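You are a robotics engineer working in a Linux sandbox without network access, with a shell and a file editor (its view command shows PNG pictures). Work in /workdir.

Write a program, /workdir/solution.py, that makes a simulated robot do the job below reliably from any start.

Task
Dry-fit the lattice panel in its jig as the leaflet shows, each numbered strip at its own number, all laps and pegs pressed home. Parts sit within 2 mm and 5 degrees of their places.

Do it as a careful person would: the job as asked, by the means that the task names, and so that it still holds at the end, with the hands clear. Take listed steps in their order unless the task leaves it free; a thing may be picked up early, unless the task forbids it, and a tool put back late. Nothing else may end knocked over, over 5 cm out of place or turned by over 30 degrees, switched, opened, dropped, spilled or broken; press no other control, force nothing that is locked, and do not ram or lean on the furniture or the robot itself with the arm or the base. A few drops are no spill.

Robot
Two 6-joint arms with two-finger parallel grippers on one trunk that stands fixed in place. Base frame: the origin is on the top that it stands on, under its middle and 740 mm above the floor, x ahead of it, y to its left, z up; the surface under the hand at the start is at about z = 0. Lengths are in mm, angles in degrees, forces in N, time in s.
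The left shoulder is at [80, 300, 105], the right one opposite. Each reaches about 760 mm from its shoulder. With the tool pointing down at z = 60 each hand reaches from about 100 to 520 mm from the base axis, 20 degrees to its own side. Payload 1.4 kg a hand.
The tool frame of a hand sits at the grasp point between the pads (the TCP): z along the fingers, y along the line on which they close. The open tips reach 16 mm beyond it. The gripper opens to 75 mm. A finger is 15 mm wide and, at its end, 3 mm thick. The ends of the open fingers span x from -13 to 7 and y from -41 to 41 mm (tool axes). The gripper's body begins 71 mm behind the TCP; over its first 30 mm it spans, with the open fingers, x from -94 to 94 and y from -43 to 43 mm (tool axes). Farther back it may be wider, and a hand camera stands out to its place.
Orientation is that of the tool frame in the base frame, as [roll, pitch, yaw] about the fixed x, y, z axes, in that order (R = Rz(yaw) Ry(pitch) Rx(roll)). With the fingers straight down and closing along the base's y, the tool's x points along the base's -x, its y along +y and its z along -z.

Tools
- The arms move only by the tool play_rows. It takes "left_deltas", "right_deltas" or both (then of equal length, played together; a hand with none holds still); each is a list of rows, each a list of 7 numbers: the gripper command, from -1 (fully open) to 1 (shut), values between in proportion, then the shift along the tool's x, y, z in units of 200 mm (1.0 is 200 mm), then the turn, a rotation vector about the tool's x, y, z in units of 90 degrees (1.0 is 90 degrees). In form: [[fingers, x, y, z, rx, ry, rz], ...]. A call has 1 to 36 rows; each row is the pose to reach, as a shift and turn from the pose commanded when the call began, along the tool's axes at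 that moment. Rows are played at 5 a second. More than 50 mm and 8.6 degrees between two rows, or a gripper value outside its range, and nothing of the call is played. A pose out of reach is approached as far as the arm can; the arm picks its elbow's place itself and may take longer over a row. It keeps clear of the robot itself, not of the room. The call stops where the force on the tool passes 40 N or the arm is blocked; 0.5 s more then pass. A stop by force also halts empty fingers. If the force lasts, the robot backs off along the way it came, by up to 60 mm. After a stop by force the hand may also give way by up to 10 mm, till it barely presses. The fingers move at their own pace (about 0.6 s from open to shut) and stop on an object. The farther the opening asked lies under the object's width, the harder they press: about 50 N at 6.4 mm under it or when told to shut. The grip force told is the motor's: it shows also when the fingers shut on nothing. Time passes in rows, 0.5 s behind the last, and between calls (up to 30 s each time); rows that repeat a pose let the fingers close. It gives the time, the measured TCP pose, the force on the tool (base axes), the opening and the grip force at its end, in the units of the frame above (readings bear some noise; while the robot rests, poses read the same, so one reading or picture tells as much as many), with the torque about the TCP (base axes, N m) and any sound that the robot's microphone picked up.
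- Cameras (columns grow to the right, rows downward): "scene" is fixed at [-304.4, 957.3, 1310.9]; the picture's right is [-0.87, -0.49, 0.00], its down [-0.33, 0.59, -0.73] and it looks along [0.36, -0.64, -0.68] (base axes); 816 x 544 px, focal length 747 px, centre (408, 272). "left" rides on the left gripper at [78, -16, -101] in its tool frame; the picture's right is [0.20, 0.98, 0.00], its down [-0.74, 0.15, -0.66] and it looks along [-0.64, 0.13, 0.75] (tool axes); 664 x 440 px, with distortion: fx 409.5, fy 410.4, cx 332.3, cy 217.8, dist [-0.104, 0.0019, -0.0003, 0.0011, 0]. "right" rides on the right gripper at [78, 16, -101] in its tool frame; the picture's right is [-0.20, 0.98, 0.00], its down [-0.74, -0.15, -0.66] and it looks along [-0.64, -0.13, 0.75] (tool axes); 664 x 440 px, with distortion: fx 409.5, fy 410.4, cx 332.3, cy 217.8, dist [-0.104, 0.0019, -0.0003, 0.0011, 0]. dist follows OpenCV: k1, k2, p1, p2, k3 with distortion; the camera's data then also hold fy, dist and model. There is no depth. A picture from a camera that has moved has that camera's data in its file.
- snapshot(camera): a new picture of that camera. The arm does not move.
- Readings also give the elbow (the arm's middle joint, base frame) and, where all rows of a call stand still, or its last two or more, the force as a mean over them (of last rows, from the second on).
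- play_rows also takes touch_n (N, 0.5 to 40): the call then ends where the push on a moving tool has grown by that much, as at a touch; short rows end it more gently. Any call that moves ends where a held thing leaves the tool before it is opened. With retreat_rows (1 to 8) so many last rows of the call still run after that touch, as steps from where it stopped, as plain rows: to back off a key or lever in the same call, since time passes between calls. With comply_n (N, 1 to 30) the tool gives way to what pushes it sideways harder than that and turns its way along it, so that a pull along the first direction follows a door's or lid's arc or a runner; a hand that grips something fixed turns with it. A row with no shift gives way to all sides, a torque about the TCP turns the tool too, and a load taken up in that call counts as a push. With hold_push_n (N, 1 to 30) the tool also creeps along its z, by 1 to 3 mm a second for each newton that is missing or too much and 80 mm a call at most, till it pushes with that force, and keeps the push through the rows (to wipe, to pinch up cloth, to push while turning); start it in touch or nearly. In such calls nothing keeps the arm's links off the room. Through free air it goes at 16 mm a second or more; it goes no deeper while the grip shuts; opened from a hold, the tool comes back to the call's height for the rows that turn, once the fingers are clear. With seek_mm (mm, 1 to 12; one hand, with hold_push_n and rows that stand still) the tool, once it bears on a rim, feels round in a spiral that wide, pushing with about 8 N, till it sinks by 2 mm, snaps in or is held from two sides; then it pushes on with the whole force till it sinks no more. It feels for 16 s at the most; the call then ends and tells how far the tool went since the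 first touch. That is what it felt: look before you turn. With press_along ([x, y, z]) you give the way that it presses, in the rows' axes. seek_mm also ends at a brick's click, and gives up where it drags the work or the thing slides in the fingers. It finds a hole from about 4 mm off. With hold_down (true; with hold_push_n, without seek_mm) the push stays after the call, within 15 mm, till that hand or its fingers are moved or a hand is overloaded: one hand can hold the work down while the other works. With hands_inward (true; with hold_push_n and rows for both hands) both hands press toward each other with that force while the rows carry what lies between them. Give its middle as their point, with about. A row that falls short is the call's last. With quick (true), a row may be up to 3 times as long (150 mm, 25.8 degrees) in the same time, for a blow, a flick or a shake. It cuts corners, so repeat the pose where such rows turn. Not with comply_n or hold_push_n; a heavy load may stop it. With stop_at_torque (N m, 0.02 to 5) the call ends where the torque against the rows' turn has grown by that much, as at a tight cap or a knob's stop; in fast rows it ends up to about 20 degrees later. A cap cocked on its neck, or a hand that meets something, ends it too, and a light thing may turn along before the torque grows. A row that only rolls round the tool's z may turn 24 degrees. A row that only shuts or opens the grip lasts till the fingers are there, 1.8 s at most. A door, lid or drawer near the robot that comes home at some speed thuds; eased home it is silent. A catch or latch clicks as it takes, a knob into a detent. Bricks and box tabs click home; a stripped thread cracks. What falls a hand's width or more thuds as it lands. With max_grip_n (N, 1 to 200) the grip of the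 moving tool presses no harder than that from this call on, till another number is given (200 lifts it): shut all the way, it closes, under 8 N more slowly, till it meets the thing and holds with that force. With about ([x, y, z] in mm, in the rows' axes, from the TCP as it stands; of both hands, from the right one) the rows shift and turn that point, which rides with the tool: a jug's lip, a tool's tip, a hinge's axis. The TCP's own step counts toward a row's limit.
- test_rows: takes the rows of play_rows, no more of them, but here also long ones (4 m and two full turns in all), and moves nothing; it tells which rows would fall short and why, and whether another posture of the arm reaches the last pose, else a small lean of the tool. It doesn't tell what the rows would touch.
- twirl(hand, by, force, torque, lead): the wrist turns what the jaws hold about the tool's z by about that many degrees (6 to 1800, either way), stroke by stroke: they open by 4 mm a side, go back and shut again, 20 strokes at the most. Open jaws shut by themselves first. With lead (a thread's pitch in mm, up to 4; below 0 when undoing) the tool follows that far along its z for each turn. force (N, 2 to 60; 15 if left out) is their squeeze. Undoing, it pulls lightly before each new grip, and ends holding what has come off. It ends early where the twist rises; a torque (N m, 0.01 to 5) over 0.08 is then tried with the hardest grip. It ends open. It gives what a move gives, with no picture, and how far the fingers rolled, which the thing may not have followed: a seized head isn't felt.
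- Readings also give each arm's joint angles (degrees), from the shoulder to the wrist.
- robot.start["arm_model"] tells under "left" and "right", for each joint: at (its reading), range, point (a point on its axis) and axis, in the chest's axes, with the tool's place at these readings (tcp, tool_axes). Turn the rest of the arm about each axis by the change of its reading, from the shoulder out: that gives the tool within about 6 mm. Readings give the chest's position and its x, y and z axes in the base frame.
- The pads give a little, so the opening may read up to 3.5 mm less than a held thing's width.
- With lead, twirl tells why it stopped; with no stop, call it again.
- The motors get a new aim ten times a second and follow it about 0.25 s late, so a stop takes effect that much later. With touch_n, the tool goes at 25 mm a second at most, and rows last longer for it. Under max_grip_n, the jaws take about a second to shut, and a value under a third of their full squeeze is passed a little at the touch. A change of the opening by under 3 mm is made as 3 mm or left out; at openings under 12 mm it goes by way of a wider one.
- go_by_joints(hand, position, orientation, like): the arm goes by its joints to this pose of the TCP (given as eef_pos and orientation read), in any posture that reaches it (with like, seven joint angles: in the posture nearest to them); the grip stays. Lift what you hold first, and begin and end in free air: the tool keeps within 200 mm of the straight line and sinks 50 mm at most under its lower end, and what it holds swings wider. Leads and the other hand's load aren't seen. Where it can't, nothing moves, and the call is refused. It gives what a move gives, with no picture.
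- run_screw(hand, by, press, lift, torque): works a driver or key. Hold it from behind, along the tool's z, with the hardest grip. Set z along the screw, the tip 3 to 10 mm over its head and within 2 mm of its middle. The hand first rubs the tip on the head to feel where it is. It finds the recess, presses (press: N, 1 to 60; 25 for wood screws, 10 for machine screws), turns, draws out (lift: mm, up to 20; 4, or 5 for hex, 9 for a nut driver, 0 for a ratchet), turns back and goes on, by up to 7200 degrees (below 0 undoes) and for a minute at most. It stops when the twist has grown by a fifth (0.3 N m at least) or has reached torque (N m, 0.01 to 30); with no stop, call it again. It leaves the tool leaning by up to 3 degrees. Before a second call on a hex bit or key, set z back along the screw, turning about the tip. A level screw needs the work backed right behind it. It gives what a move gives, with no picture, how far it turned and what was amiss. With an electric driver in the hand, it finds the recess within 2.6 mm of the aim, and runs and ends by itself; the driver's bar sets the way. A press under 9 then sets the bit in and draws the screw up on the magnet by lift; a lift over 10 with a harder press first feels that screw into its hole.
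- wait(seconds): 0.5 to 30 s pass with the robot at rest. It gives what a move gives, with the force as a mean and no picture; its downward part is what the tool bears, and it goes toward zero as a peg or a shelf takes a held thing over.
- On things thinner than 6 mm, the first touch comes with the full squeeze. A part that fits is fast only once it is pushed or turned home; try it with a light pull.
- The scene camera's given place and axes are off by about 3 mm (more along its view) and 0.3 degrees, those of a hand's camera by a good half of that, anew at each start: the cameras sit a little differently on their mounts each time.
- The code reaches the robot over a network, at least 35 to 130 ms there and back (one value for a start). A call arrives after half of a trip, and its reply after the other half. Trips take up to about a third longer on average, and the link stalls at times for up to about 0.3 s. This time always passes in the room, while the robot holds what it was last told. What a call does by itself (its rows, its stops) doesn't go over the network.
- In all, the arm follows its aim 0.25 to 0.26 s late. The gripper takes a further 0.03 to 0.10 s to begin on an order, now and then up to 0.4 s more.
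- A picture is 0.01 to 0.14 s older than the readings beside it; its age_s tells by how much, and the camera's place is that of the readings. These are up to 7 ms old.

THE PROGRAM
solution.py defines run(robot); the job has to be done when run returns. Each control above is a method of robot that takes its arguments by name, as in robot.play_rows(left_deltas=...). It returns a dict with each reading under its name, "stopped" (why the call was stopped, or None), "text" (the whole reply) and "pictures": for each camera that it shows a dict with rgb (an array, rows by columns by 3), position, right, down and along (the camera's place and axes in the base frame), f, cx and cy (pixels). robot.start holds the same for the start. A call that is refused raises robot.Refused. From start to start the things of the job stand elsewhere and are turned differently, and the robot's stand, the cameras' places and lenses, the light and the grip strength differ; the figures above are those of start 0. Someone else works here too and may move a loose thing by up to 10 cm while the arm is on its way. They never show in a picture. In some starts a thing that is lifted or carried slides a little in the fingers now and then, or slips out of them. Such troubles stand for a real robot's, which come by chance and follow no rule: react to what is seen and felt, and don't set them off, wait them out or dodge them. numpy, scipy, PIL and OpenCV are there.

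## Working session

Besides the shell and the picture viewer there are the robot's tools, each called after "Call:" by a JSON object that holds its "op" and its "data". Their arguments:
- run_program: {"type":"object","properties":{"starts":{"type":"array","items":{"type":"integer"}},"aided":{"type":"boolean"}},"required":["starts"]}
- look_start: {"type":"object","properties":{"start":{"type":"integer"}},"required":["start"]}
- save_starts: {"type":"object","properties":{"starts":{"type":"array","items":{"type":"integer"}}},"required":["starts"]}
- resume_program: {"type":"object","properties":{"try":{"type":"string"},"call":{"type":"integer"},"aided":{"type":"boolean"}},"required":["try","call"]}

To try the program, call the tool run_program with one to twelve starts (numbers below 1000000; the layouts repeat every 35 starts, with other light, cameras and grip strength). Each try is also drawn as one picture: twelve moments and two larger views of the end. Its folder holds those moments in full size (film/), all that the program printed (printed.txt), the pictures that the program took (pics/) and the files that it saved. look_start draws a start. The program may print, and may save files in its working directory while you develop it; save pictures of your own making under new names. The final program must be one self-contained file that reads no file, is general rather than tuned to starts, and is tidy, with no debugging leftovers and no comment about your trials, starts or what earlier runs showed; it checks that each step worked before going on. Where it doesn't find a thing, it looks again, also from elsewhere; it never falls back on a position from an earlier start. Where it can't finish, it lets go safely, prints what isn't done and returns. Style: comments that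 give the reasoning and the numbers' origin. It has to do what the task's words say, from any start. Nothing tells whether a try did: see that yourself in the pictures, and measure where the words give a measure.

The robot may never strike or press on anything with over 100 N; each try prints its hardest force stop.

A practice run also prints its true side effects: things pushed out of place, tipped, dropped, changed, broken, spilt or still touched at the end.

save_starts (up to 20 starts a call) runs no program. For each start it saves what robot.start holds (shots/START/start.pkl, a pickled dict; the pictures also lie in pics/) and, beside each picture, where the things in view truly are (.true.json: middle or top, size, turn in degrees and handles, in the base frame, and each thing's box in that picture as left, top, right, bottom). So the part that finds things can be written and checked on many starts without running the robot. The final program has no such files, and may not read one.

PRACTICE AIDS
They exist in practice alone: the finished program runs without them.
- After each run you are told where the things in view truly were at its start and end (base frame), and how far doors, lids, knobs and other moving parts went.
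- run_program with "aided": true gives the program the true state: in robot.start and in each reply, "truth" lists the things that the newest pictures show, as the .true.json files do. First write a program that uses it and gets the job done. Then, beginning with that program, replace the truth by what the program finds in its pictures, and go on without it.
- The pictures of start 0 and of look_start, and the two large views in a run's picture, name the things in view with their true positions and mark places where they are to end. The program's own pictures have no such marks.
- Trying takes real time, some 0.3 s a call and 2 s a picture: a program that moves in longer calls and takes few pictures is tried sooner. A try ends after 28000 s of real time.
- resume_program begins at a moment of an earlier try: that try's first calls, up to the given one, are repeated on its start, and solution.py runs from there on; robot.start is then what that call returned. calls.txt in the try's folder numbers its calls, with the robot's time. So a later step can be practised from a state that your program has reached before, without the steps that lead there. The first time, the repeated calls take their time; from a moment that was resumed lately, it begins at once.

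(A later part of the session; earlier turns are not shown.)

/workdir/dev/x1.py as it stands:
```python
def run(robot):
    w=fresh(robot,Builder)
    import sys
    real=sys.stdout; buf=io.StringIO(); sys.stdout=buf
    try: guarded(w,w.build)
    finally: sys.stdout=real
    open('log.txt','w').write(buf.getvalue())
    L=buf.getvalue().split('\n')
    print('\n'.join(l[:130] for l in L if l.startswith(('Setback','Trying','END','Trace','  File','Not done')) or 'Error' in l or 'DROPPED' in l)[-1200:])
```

```bash
cd /workdir
grep -v '^ck' runs/024_start3/log.txt | cut -c1-260 | grep -v 'refit\|gripped' | head -90
```

```text
    54 plan 1.41 stile right [-20.32   0.    24.71   0.   170.     0.  ] [  35.22 -305.06   -0.38    0.     -0.15   -1.79] -> goal [67.  0. 12.  0.  0. 90.]
    65 in hand [ 0.13 -0.27 -0.01  0.11 -0.26 -0.09] 0.79 109 | [ 0.13 -0.27 -0.02  0.11 -0.3  -0.1 ] 0.79 109
    67 in hand [-0.13 -0.04  0.11  0.13  0.02 -0.02] 0.67 101 | [-0.15 -0.05  0.13  0.13  0.02 -0.02] 0.66 101
    sink 4 0.0,0.3,10.5 v0.8,-0.0,4.2 ~0.1,1.1,0.3 P-0.7,1.1,-0.2
    79 plan 7.34 stile right [-18.25   0.    24.     0.   180.     0.  ] [  10.35 -234.34    0.01   -0.13   -0.12   -5.48] -> stop [ -31.99 -382.16    0.     -0.     -0.   -105.  ]
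    88 in hand [ 0.5  -0.15  0.35  0.12 -0.17 -0.03] 0.8 88 | [ 0.49 -0.15  0.37  0.13 -0.22 -0.04] 0.8 88
    90 in hand [-0.24 -0.03  2.28 -0.08  0.86 -0.03] 0.8 88 | [-0.33 -0.08  2.53 -0.07  1.06  0.02] 0.81 91
    94 down [ 0.28 -0.07  0.94  0.13 -0.06  0.07] [0.3 0.  2.2]
    99 plan 1.26 stile right [  18.25    0.     24.   -180.      0.      0.  ] [ -32.13 -382.42    0.     -0.     -0.   -104.93] -> goal [-67.   0.  12.   0.   0. -90.]
    109 in hand [-0.33 -0.14 -0.13 -0.04 -0.07  0.22] 0.73 88 | [-0.33 -0.14 -0.14 -0.05 -0.07  0.21] 0.73 88
    111 in hand [-0.23  0.17  1.49 -0.11  2.28 -0.37] 0.58 89 | [-0.64  0.08  1.78 -0.02  3.47 -0.1 ] 0.71 95
    sink 4 -0.9,0.9,10.6 v-0.8,0.6,3.0 ~0.4,0.7,1.1 P0.6,0.1,0.9
    123 plan 0.95 rail right [ -0.25   0.    24.     0.   180.     0.  ] [  42.33 -425.92    0.76   -0.22   -0.02   59.71] -> goal [   0. -157.   12.    0.    0.    0.]
    132 in hand [-1.8  -0.28 -0.75  0.14  0.03 -0.1 ] 0.64 97 | [-1.82 -0.27 -0.79  0.15  0.05 -0.1 ] 0.63 97
  ! 133 ['stopped in row 9 (right hand): the held thing left the tool; the commanded pose is now the measured one']
Setback: the right arm was stopped: stopped in row 9 (right hand): the held thing left the tool; the commanded pose is now the measured one.
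    133 DROPPED rail [  30.82 -254.53   59.34   -0.04   -0.24   21.72]
    137 look right [-1.96  0.19 -0.27 -0.12  0.38  0.04] 0.43 417
    144 plan 1.14 rail right [ -2.32   0.    24.71   0.   170.     0.  ] [  43.55 -316.96   -0.22   -0.17   -0.08   24.49] -> goal [   0. -157.   12.    0.    0.    0.]
    153 in hand [-0.19 -0.26 -0.09  0.04 -0.1   0.2 ] 0.63 97 | [-0.19 -0.26 -0.09  0.04 -0.1   0.2 ] 0.63 97
    155 in hand [-0.16  0.03  0.04 -0.02  0.12  0.01] 0.53 97 | [-0.18  0.03  0.05 -0.02  0.13  0.01] 0.53 98
    sink 17 -0.3,-0.6,18.1 v0.0,-0.5,9.9 v0.2,0.4,8.8 ~-4.9,-1.5,7.5 ~-4.2,-1.1,7.4 ~-6.4,-0.8,6.5 ~-3.8,0.0,6.2 ~-1.2,0.4,5.6 ~-0.6,0.8,5.6 p-0.9,0.9,5.5 ~1.9,0.5,4.2 v1.6,1.0,3.2 ~2.1,-0.1,3.4 ~1.8,0.7,3.5 ~1.8,0.6,3.1 ~1.0,0.5,2.4 P1.6,-0.1,0.5
    180 plan 7.3 rail right [ -2.32   0.    24.71   0.   170.     0.  ] [ 202.86 -433.51    0.95    0.05   -0.2   -44.88] -> stop [-150.15  -67.94    0.      0.      0.     90.  ]
    189 in hand [ 0.23 -0.22 -0.44  0.05  0.03  0.04] 0.77 96 | [ 0.3  -0.22 -0.49  0.04  0.02  0.04] 0.77 96
    191 in hand [-0.09  0.07 -0.14  0.04  0.09 -0.02] 0.71 96 | [-0.09  0.07 -0.15  0.04  0.09 -0.02] 0.71 96
    195 down [-0.54  0.21  0.73 -0.02  0.1  -0.01] [ 0.9 -0.7  1. ]
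    200 plan 1.02 rail left [   2.32    0.     24.71 -179.32    0.     15.69] [-150.36  -68.48   -0.     -0.     -0.     89.99] -> goal [  0. 157.  12.   0.   0. 180.]
    210 in hand [ 0.2  -0.27 -0.41 -0.02  0.07  0.15] 0.6 98 | [ 0.27 -0.27 -0.47  0.    0.06  0.15] 0.6 98
    212 in hand [ 0.02 -0.15 -0.26 -0.    0.11 -0.01] 0.49 84 | [ 0.12 -0.16 -0.42  0.01  0.16  0.  ] 0.5 86
    sink 9 0.2,1.0,17.9 v-0.3,-0.1,11.9 v-0.3,0.0,7.0 ~-2.8,1.1,6.4 ~-5.8,0.0,5.7 ~-2.9,-0.1,5.5 ~1.5,0.9,3.9 v1.3,0.7,1.8 P0.6,-0.5,-0.0
    228 plan 2.94 peg left [ -4.18   0.    37.61   0.   150.     0.  ] [ 92.5 405.    5.    0.    0.    0. ] -> goal [  67. -157.   12.    0.    0.    0.]
    237 in hand [-0.58 -0.06  0.28 -0.02 -0.09 -0.05] 0.77 28 | [-0.15  0.14  1.64 -0.   -2.65 -0.05] 0.69 35
    239 in hand [-0.02 -0.05  0.27 -0.05 -0.01 -0.03] 0.53 29 | [-0.26  0.15  1.73 -0.03 -0.97 -0.04] 0.5 32
    sink 5 -0.0,1.7,21.2 v1.4,0.6,15.0 ~-0.7,1.5,12.0 p-3.4,1.6,-1.4 P-2.5,-0.5,-1.6
    252 plan 1.73 peg left [ -3.16   0.    37.92   0.   160.     0.  ] [ 47.5 405.    5.    0.    0.    0. ] -> goal [ -67. -157.   12.    0.    0.    0.]
    261 in hand [-0.77 -0.13  0.02 -0.04 -0.09 -0.01] 0.76 25 | [ 0.1   0.04  0.92  0.01 -2.68 -0.03] 0.69 30
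    263 in hand [ 0.33  0.03  0.05 -0.02  0.05 -0.  ] 0.15 27 | [ 0.2   0.03  0.01 -0.03  0.38 -0.  ] 0.16 26
    sink 8 -0.9,1.4,17.2 v-0.3,0.8,14.8 ~-1.4,1.1,14.6 p-2.0,1.0,6.0 v-1.6,-0.1,6.6 ~-1.5,-0.5,6.2 p-1.9,0.3,-1.2 P-2.0,0.6,-0.9
    280 plan 1.08 peg left [ -1.79   0.    37.71   0.   170.     0.  ] [  2.5 405.    5.    0.    0.    0. ] -> goal [ 67. 157.  12.   0.   0.   0.]
    289 in hand [-0.6  -0.14  0.09 -0.01 -0.05  0.02] 0.6 22 | [-2.05 -0.07  1.46 -0.1   1.31  0.01] 0.55 24
    291 in hand [ 0.01  0.08 -0.   -0.01  0.    0.  ] 0.11 23 | [ 0.05  0.09 -0.06 -0.01  0.02  0.  ] 0.12 22
    sink 5 -0.4,0.2,17.3 v-0.2,0.6,13.9 ~-0.2,0.6,12.4 p-1.2,1.0,-0.2 P-1.3,1.0,-0.2
    304 plan 1.06 peg left [ -1.79   0.    37.71   0.   170.     0.  ] [-42.5 405.    5.    0.    0.    0. ] -> goal [-67. 157.  12.   0.   0.   0.]
    313 in hand [-0.48 -0.03  0.26 -0.03 -0.04  0.01] 0.58 23 | [-1.04  0.32  3.07 -0.04 -1.6   0.02] 0.68 23
    315 in hand [ 0.05  0.07 -0.   -0.01  0.01  0.  ] 0.0 24 | [ 2.19  0.7  -1.01 -0.1   2.01  0.01] 0.01 25
    sink 5 -0.4,0.4,20.1 v0.4,0.3,14.4 ~-0.0,1.8,13.0 p-0.8,1.3,1.1 P0.1,0.7,-0.1
    330 plan 1.09 cross strip left [ -0.25   0.    23.5    0.   180.     0.  ] [-57. 290.   7.   0.   0.  90.] -> goal [  0. 108.  12.   0.   0.   0.]
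    340 in hand [-1.37 -0.04  0.94  0.07 -0.5   0.11] 0.57 58 | [ 4.98 -2.01 -8.57  0.77  3.54 -0.33] 0.51 54
    342 in hand [-0.11  0.    0.22 -0.14 -0.36  0.1 ] 0.62 57 | [-0.18  0.06  0.37 -0.08 -1.04  0.16] 0.64 56
    sink 5 0.1,0.6,17.0 v-0.6,-0.8,14.3 ~1.8,0.7,11.4 v0.3,-0.2,-0.3 P1.3,1.3,-0.8
    354 plan 1.19 cross strip left [ -0.25   0.    23.5    0.   180.     0.  ] [107. 290.   7.   0.   0.  90.] -> goal [ 0. 72. 12.  0.  0.  0.]
    363 in hand [-0.02 -0.09  0.33  0.   -0.24  0.09] 0.4 55 | [-0.23  0.01  0.81  0.   -1.2   0.23] 0.41 58
    365 in hand [-0.19  0.01  0.65 -0.05 -0.52  0.19] 0.66 56 | [-0.4   0.11  1.1   0.05 -1.63  0.31] 0.66 58
    sink 5 0.3,-0.9,17.3 v-0.4,0.6,14.4 ~-1.6,-0.7,10.3 v-0.7,-0.2,0.2 P-1.9,-1.4,-0.6
    377 plan 1.17 cross strip left [ -5.25   0.    23.5    0.   180.     0.  ] [ 25. 290.   7.   0.   0.  90.] -> goal [ 0. 36. 12.  0.  0.  0.]
    386 in hand [ 0.07 -0.1   0.37  0.08 -0.09  0.05] 0.41 60 | [-0.01 -0.05  0.67  0.06 -0.17  0.07] 0.41 59
    388 in hand [-0.15  0.11  0.73  0.06 -0.29  0.07] 0.63 59 | [-0.25  0.15  1.06  0.08 -0.49  0.1 ] 0.61 60
    sink 4 -0.6,-0.6,18.2 v-1.1,-0.1,11.6 v-0.7,0.0,-0.3 P-2.2,-1.2,-0.4
    399 plan 2.45 cross strip right [-37.8    0.    24.42   0.   160.     0.  ] [-164.22  165.92   -0.5     0.07    0.07  111.13] -> goal [ 0.  0. 12.  0.  0.  0.]
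    409 in hand [-1.43 -0.34 -0.07  0.15 -0.16  0.02] 0.66 26 | [-1.46 -0.38  0.13  0.13 -0.9  -0.03] 0.65 25
    411 in hand [-0.02 -0.01  0.07  0.03 -0.02 -0.03] 0.4 26 | [-0.12 -0.05  0.3   0.01 -0.11 -0.04] 0.4 26
    sink 7 0.6,0.9,19.2 v-0.8,0.2,14.6 ~-0.7,-0.8,14.2 ~-2.5,1.2,14.0 ~0.6,-0.6,7.7 v1.4,-0.5,-1.0 P1.2,-0.7,-1.0
    425 plan 1.59 cross strip left [ -2.1    0.    24.21   0.   170.     0.  ] [148. 290.   7.   0.   0.  90.] -> goal [  0. -36.  12.   0.   0.   0.]
    435 in hand [-2.13  0.24  1.41  0.55 -0.2   0.07] 0.7 56 | [-2.39  0.3   1.92  0.63 -0.61  0.18] 0.72 56
    437 in hand [-0.13  0.24  0.46  0.13 -0.35  0.04] 0.68 56 | [-0.28  0.28  0.68  0.19 -0.81  0.13] 0.69 56
    sink 4 0.5,-1.3,19.6 v0.2,-0.1,12.3 v1.0,0.0,-0.7 P2.0,1.6,-2.0
    448 plan 3.35 cross strip left [ -2.1    0.    24.21   0.   170.     0.  ] [   0.15  207.02   -0.44    0.12   -0.06 -173.54] -> goal [  0. -72.  12.   0.   0.   0.]
    457 in hand [-1.51  0.19  0.59 -0.03 -0.2   0.1 ] 0.84 55 | [-1.67  0.23  0.82  0.02 -0.55  0.16] 0.83 55
    459 in hand [-0.12  0.    0.39  0.17 -0.23  0.02] 0.78 54 | [-0.23  0.03  0.55  0.2  -0.52  0.08] 0.77 55
    sink 4 -1.5,-0.2,19.7 v0.1,0.1,12.1 v-0.1,0.6,-1.3 P-1.8,-1.5,-1.7
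    470 plan 2.17 cross strip left [ -7.1    0.    24.21   0.   170.     0.  ] [ 66. 290.   7.   0.   0.  90.] -> goal [   0. -108.   12.    0.    0.    0.]
    479 in hand [-2.15  0.35  1.59  0.34 -0.49 -0.13] 0.57 51 | [-2.42  0.46  2.26  0.31 -0.69 -0.07] 0.59 51
    481 in hand [-0.1   0.12  0.56  0.21 -0.09  0.1 ] 0.84 51 | [-0.16  0.14  0.75  0.22 -0.1   0.11] 0.84 51
    sink 5 0.4,0.3,18.0 v0.3,-0.1,12.2 v0.7,-0.1,1.8 P2.6,0.8,1.4 P3.6,0.4,0.8
    495 plan 2.28 long strip right [-21.8    0.    24.42   0.   160.     0.  ] [151.   0.   7.   0.   0.  90.] -> goal [18.  0. 12.  0.  0. 90.]
    505 in hand [ 0.37 -0.26  0.03  0.17  0.03  0.03] 0.31 55 | [ 1.33 -0.12 -0.68  0.13  0.47  0.08] 0.31 55
    507 in hand [-0.13 -0.09 -0.12  0.04 -0.02  0.08] 0.19 49 | [ 1.95  1.44  5.37 -0.04 -1.09  0.01] 0.26 41
    sink 7 -0.2,0.9,19.7 v0.3,0.7,15.9 ~-0.7,-0.2,14.1 v-0.0,-0.7,11.2 v0.0,-0.8,4.2 v-0.2,-0.4,-0.4 P0.3,0.1,-0.5
    521 plan 3.4 long strip left [-23.19   0.    24.11   0.   150.     0.  ] [189.   0.   7.   0.   0.  90.] -> goal [-18.   0.  12.   0.   0.  90.]
    531 in hand [ 0.08 -0.06  0.04  0.03  0.06  0.05] 0.16 49 | [-1.87 -1.35 -3.25 -0.1   0.73 -0.28] 0.17 53
    533 in hand [-0.96 -0.22  0.14 -0.08  0.21 -0.01] 0.28 50 | [-1.27 -0.1   0.9  -0.13  0.63 -0.08] 0.33 49
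    sink 14 -0.7,-0.7,21.6 v-0.3,-0.8,15.7 ~3.4,-0.3,11.7 v2.7,-0.5,11.8 ~2.6,0.0,11.5 ~2.8,-1.2,11.1 ~1.4,0.1,11.5 ~2.1,-1.2,11.6 ~1.3,1.4,11.3 p2.5,0.3,10.6 ~1.1,0.8,11.0 ~-2.5,-1.4,6.1 ~-2.0,-0.5,2.0 P-1.4,-0.7,-1.4
END calls 554 pics 85 cpu 35 open []
```

```bash
cd /workdir && grep -v '^ck' runs/024_start4/log.txt | cut -c1-330 | grep -v 'refit\|gripped\|in hand' | head -70; echo; grep -v '^ck' runs/024_start1/log.txt | cut -c1-400 | grep  'sink\|plan'|tail -8;  grep -v '^ck' runs/024_start0/log.txt | cut -c1-260 | head -40
```

```text
    63 plan 1.4 stile left [ -17.75    0.     24.   -180.      0.      0.  ] [-139.87 -221.91   -0.01   -0.2     0.12   -2.24] -> goal [67.  0. 12.  0.  0. 90.]
    sink 4 -0.1,1.3,5.8 v-0.8,-0.3,3.1 ~-0.0,0.3,0.2 P-0.7,1.0,-0.5
    87 plan 1.5 stile right [  20.32    0.     24.71 -179.32    0.     15.69] [ -10.97 -291.04    0.73    0.54    0.01 -175.58] -> goal [-67.   0.  12.   0.   0. -90.]
    sink 3 -0.1,-0.7,9.4 v0.4,-0.3,2.5 P1.2,-0.7,0.3
    110 plan 7.11 rail right [   0.25    0.     24.   -180.      0.      0.  ] [ -78.2  -449.85    0.9    -0.23    0.1   128.79] -> stop [-165.45 -167.33    0.      0.      0.    -75.  ]
    126 down [-0.29  0.43  1.43  0.1  -0.1   0.4 ] [-0.2  0.7  2.4]
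    131 plan 1.16 rail left [ -2.32   0.    24.71   0.   170.     0.  ] [-165.11 -166.93    0.     -0.      0.    -74.6 ] -> goal [   0. -157.   12.    0.    0.    0.]
Trying again, as the rail is stuck 6 mm over its place.
    sink 18 0.1,-0.2,19.6 v0.4,-0.6,12.4 v0.1,-0.3,8.3 ~2.2,-0.2,8.1 ~0.6,-0.3,8.0 ~2.3,-2.5,7.8 ~2.5,0.7,7.5 ~1.5,-0.1,6.9 p1.5,0.7,5.6 ~-0.9,1.1,6.0 p-0.7,1.5,5.9 ~-2.3,-0.8,5.7 ~-0.5,1.0,6.6 ~0.9,1.0,6.2 p0.9,0.9,5.2 ~1.5,1.0,5.8 p1.5,0.9,5.6 ~-1.7,-0.6,5.8
Trying again, as the rail is stuck 5 mm over its place.
    sink 14 -0.5,1.0,17.1 v-0.9,0.9,9.6 v-0.1,-0.3,6.5 ~1.3,0.5,6.1 ~1.2,-0.5,6.0 ~2.0,-0.0,5.9 ~0.6,0.7,5.6 ~0.5,-0.2,6.0 p0.5,-0.3,5.9 ~-1.4,0.0,5.8 ~-1.1,-0.4,5.9 ~0.3,1.2,5.5 p-0.2,1.3,5.0 ~-1.1,0.1,5.3
Setback: the rail is stuck 5 mm over its place.
    sink 15 -1.1,1.4,16.3 v-0.4,-1.0,13.8 ~-1.0,1.8,9.2 v-0.7,0.1,6.1 ~-0.5,-0.4,5.8 ~1.1,0.4,5.5 ~-0.6,0.2,5.1 ~1.4,0.3,5.8 ~0.9,-0.6,5.6 p1.4,0.2,5.8 ~1.0,-0.8,5.7 ~1.7,-0.4,5.8 ~0.2,0.6,5.7 p0.4,0.9,4.8 ~1.0,-0.6,5.2
    220 down [-0.87  0.6   1.85  0.11  0.19  0.09] [ 0.4 -0.1  2.9]
    223 plan 2.01 rail left [ -2.32   0.    24.71   0.   170.     0.  ] [-190.8   -27.62    0.     -0.      0.    -89.91] -> goal [   0. -157.   12.    0.    0.    0.]
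    sink 10 -0.4,-0.3,19.8 v0.7,0.5,11.5 v0.4,0.7,8.4 ~4.5,-0.2,8.2 ~3.2,0.9,8.1 ~-0.2,0.3,8.0 ~-0.4,-2.2,7.8 ~-2.1,0.5,4.7 p-1.6,1.5,1.1 P-1.3,1.1,1.0
    252 plan 7.02 rail right [   0.25    0.     24.   -180.      0.      0.  ] [  70.51 -406.69    1.55   -0.57    0.05  136.54] -> stop [-176.78 -182.44    0.      0.      0.    150.  ]
    268 down [ 0.36 -1.06  1.37 -0.04  0.01  0.06] [ 0.6 -0.3  5.4]
    273 plan 1.03 rail left [   0.25    0.     24.   -180.      0.      0.  ] [-176.56 -181.35   -0.     -0.     -0.    150.06] -> goal [  0. 157.  12.   0.   0. 180.]
    sink 12 -0.2,0.1,18.7 v-0.2,-0.0,12.4 v-0.8,0.3,7.3 ~-3.3,0.6,7.1 ~-3.2,0.6,6.8 ~-3.5,0.1,6.7 ~1.5,0.5,6.8 ~1.9,-2.0,6.6 p1.5,-2.1,5.4 ~0.9,0.6,4.2 p0.0,1.1,-0.6 P0.4,1.1,-0.6
    306 plan 1.48 peg left [ -1.79   0.    37.71   0.   170.     0.  ] [-42.5 405.    5.    0.    0.    0. ] -> goal [  67. -157.   12.    0.    0.    0.]
    sink 8 -0.4,-0.2,17.3 v-0.2,0.3,15.7 ~0.2,-0.4,14.5 p1.1,-1.3,6.2 v0.4,-0.5,6.7 ~1.3,0.2,7.2 p0.9,-0.7,-1.1 P1.3,-1.3,-1.4
    334 plan 1.07 peg left [ -1.79   0.    37.71   0.   170.     0.  ] [  2.5 405.    5.    0.    0.    0. ] -> goal [ -67. -157.   12.    0.    0.    0.]
    sink 8 -1.1,-0.6,19.1 v0.5,0.0,14.4 ~0.8,-0.7,14.6 p0.1,-0.8,6.8 v0.3,-0.8,6.4 ~-0.1,-0.2,6.7 p0.4,-1.0,0.0 P0.4,-1.1,-0.0
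    362 plan 1.02 peg left [ -1.79   0.    37.71   0.   170.     0.  ] [ 47.5 405.    5.    0.    0.    0. ] -> goal [ 67. 157.  12.   0.   0.   0.]
    sink 6 0.5,0.2,19.7 v0.8,0.8,11.5 v1.0,0.7,5.8 ~0.4,-0.7,6.4 p-0.3,-0.8,-0.9 P-0.4,-0.9,-1.0
    387 plan 1.14 peg left [ -1.79   0.    37.71   0.   170.     0.  ] [ 92.5 405.    5.    0.    0.    0. ] -> goal [-67. 157.  12.   0.   0.   0.]
    sink 4 -1.0,-0.5,19.3 v-0.6,0.1,12.5 v-0.2,0.2,2.0 P-0.5,-0.4,0.0
    411 plan 0.9 cross strip left [ -0.25   0.    23.5    0.   180.     0.  ] [-57. 290.   7.   0.   0.  90.] -> goal [  0. 108.  12.   0.   0.   0.]
    sink 4 -0.4,-0.4,18.6 v0.4,-0.2,12.1 v0.5,0.3,-0.4 P-0.1,0.6,-1.3
    433 plan 1.0 cross strip left [ -0.25   0.    23.5    0.   180.     0.  ] [107. 290.   7.   0.   0.  90.] -> goal [ 0. 72. 12.  0.  0.  0.]
    sink 13 -0.8,-0.0,19.5 v-0.7,0.3,13.2 ~-1.0,-0.3,13.2 ~-2.2,0.5,12.7 ~-2.2,-0.2,12.4 v-1.6,0.2,6.8 ~-0.4,-0.4,6.5 ~-1.1,-0.2,6.2 ~-1.3,0.6,6.0 ~-0.8,0.7,5.7 ~2.4,-0.4,5.7 p0.8,-0.2,0.3 P0.5,0.4,-1.4
    465 plan 0.92 cross strip left [ -0.25   0.    23.5    0.   180.     0.  ] [ 25. 290.   7.   0.   0.  90.] -> goal [ 0. 36. 12.  0.  0.  0.]
    sink 4 0.3,-0.7,19.0 v0.2,-0.2,11.3 v0.1,-0.2,-0.3 P-0.6,-0.4,-1.1
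    487 plan 0.95 cross strip left [ -0.25   0.    23.5    0.   180.     0.  ] [-184.77  338.2    -0.48   -0.04    0.07  128.56] -> goal [ 0.  0. 12.  0.  0.  0.]
    sink 4 0.4,-1.0,19.9 v0.4,-0.1,12.4 v0.7,-0.2,-0.6 P0.4,-0.2,-1.2
    509 plan 1.02 cross strip left [ -0.25   0.    23.5    0.   180.     0.  ] [-16. 290.   7.   0.   0.  90.] -> goal [  0. -72.  12.   0.   0.   0.]
    sink 4 -0.9,-0.5,18.3 v0.1,0.1,12.5 v0.9,0.0,-0.1 P0.6,-0.0,-1.0
    531 plan 1.12 cross strip left [ -2.1    0.    24.21   0.   170.     0.  ] [ 66. 290.   7.   0.   0.  90.] -> goal [   0. -108.   12.    0.    0.    0.]
    sink 13 -0.1,-0.6,20.3 v-0.6,0.1,13.8 ~-1.9,0.5,13.4 ~-3.8,1.2,13.0 ~-6.6,-0.7,10.9 v-6.5,-1.1,6.1 ~-4.3,-0.1,6.3 ~-3.3,0.4,6.4 ~-1.0,1.0,6.3 ~2.8,0.6,5.4 ~2.4,0.8,5.4 p0.5,1.3,-1.9 P0.3,0.7,-2.1
Setback: no cross strip is found that can be brought to its place.
Setback: no cross strip is found that can be brought to its place.
Setback: no cross strip is found that can be brought to its place.
Setback: no cross strip is found that can be brought to its place.
Setback: no cross strip is found that can be brought to its place.
Setback: no cross strip is found that can be brought to its place.
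END calls 568 pics 78 cpu 37 open [('cross strip', 5), ('long strip', 'far'), ('long strip', 'near')]

    397 plan 1.2 cross strip left [ -2.1    0.    24.21   0.   170.     0.  ] [-16. 290.   7.   0.   0.  90.] -> goal [  0. -72.  12.   0.   0.   0.]
    sink 4 0.8,-0.4,18.2 v0.9,-0.3,11.5 v0.8,0.1,0.5 P1.4,1.4,-2.2
    419 plan 1.34 cross strip left [ -2.1    0.    24.21   0.   170.     0.  ] [ 66. 290.   7.   0.   0.  90.] -> goal [   0. -108.   12.    0.    0.    0.]
    sink 13 0.3,-0.7,19.1 v-0.7,-0.6,13.2 ~-1.6,0.4,12.9 ~-5.4,0.2,11.5 v-4.3,0.6,7.6 ~-4.0,0.8,6.9 ~-2.2,0.8,6.6 ~-3.7,0.4,6.5 ~2.5,0.3,3.9 ~2.7,0.4,3.6 ~2.1,0.2,3.0 p0.5,0.2,-2.7 P0.9,0.4,-2.6
    451 plan 2.12 long strip left [-20.1    0.    24.21   0.   170.     0.  ] [151.   0.   7.   0.   0.  90.] -> goal [18.  0. 12.  0.  0. 90.]
    sink 17 1.0,-0.7,21.4 v-0.2,0.9,16.6 ~2.3,2.1,13.2 v3.1,1.6,12.8 ~3.8,1.2,12.6 v3.4,1.2,12.3 ~1.8,1.4,12.5 ~1.3,-0.0,12.5 ~1.8,-0.6,12.5 ~-2.0,0.6,12.4 ~-1.1,-0.7,12.6 p-1.3,-0.7,12.4 ~-1.1,-0.0,12.5 ~-2.5,0.5,7.4 ~-1.8,-0.5,4.0 v-3.4,-0.1,0.6 P-3.0,-0.2,0.8
    487 plan 2.84 long strip left [-21.8    0.    24.42   0.   160.     0.  ] [189.   0.   7.   0.   0.  90.] -> goal [-18.   0.  12.   0.   0.  90.]
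    sink 15 0.1,-0.3,20.2 v0.5,-0.0,15.7 ~1.7,0.1,13.8 v1.5,0.1,14.0 ~0.7,0.6,13.9 ~1.0,0.5,13.7 ~0.4,-0.3,13.6 ~0.2,0.2,13.8 ~0.5,-0.8,13.7 p1.2,-0.6,13.2 ~-2.9,0.4,9.9 v-3.5,0.1,5.3 v-3.8,0.0,2.1 P-4.4,0.3,1.7 P-2.3,0.2,1.0
    58 plan 1.26 stile right [-18.25   0.    24.     0.   180.     0.  ] [  58.85 -282.91    0.49   -0.06    0.03    3.48] -> goal [67.  0. 12.  0.  0. 90.]
    60 refit [-0.94 -0.4   0.75 -0.06 -0.1   0.01]
    65 gripped [ 0.17  1.13  0.34 -0.13 -0.01  0.08] 31.2 [-1.  -1.3  0.1]
    67 in hand [-0.98  0.24  0.52  0.16 -0.02 -0.35] 0.81 97 | [-1.02  0.23  0.59  0.16  0.01 -0.34] 0.81 97
    69 in hand [-0.11 -0.01 -0.17  0.18 -0.04 -0.01] 0.61 97 | [-0.1  -0.   -0.22  0.18 -0.08 -0.02] 0.62 97
    sink 3 -0.6,0.6,9.9 v-0.6,-1.1,2.4 P0.1,0.1,-0.2
    80 plan 8.29 stile right [-22.25   0.    24.92   0.   160.     0.  ] [ 207.55 -350.7     0.19   -0.11    0.1    -0.47] -> stop [ -2.43 -27.08  12.     0.     0.    90.  ]
    82 refit [-1.25  0.22  0.13 -0.03 -0.14  0.02]
    87 gripped [-0.87  1.26 -0.34  0.05 -0.41 -0.05] 31.2 [-1.1  0.5  1.3]
    89 in hand [-0.79  0.3   0.25 -0.04  0.04 -0.22] 0.78 114 | [-1.16  0.28  0.49  0.02  0.12 -0.2 ] 0.79 114
    91 in hand [-0.08  0.02  0.08  0.27 -1.71  0.43] 0.69 115 | [ 0.28  0.06 -0.12  0.18 -1.99  0.36] 0.68 111
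    95 down [ 0.86 -0.48  3.2  -0.22 -0.17 -0.1 ] [-1.6 -0.1  4.8]
Setback: something is in the way of the stile.
    99 in hand [-0.19  0.08 -0.27 -0.04  0.93 -0.15] 0.71 113 | [-0.17  0.07 -0.29 -0.04  0.98 -0.13] 0.71 114
    103 down [ 0.6  -0.82  0.15 -0.19 -0.17 -0.09] [-0.9 -1.2  1.4]
    106 plan 2.71 stile right [ 17.75   0.    24.     0.   180.     0.  ] [-145.79  126.98   -0.      0.      0.     89.91] -> goal [-67.   0.  12.   0.   0. -90.]
    108 refit [-0.1  -0.59  0.13 -0.02 -0.12 -0.28]
    113 gripped [-0.49 -0.16  1.68  0.09  0.07 -0.01] 31.2 [ 0.  -0.3 -0.2]
    115 in hand [-0.14  0.17 -0.2   0.07 -0.09 -0.07] 0.72 95 | [-0.14  0.17 -0.22  0.07 -0.11 -0.08] 0.72 95
    118 in hand [ 0.05  0.    0.11 -0.03  0.03  0.06] 0.64 95 | [ 0.05 -0.    0.13 -0.03  0.04  0.06] 0.64 95
    sink 3 -1.1,-0.5,7.4 v-1.3,-0.5,2.9 P0.3,-1.3,-0.0
    129 plan 5.78 rail right [  37.83    0.     24.8    -0.   -170.     -0.  ] [ -79.31 -401.57    0.05   -0.07    0.16  168.4 ] -> goal [   0. -157.   12.    0.    0.    0.]
    131 refit [ 0.31 -0.72  0.61 -0.01 -0.09 -0.07]
    136 gripped [ 0.26 -1.41  1.81  0.13 -0.01  0.05] 31.2 [ 0.8 -0.8 -0.2]
    138 in hand [ 0.27  0.07 -0.04 -0.06 -0.32  0.51] 0.56 77 | [ 0.29  0.07 -0.06 -0.06 -0.42  0.5 ] 0.56 77
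    141 in hand [ 0.05  0.07 -0.49  0.01  0.49  0.04] 0.58 76 | [ 0.05  0.07 -0.57 -0.01  0.61  0.06] 0.59 76
    sink 8 -0.5,0.3,19.7 v0.6,-0.1,12.3 v0.9,-0.0,8.5 ~1.8,-0.1,7.8 ~1.6,-0.3,7.6 ~0.2,0.7,3.5 v-0.7,1.0,1.0 P0.7,1.6,0.4
Setback: no rail is found that can be brought to its place.
Setback: no rail is found that can be brought to its place.
Setback: no rail is found that can be brought to its place.
Setback: no rail is found that can be brought to its place.
Setback: no rail is found that can be brought to its place.
Setback: no rail is found that can be brought to its place.
END calls 161 pics 35 cpu 17 open [('rail', 'left'), ('peg', 'far right'), ('peg', 'near right'), ('peg', 'far left'), ('peg', 'near left'), ('cross strip', 1), ('cross strip', 2), ('cross strip', 3), ('cross strip', 4), ('cross strip', 5), ('cross strip', 6),
```

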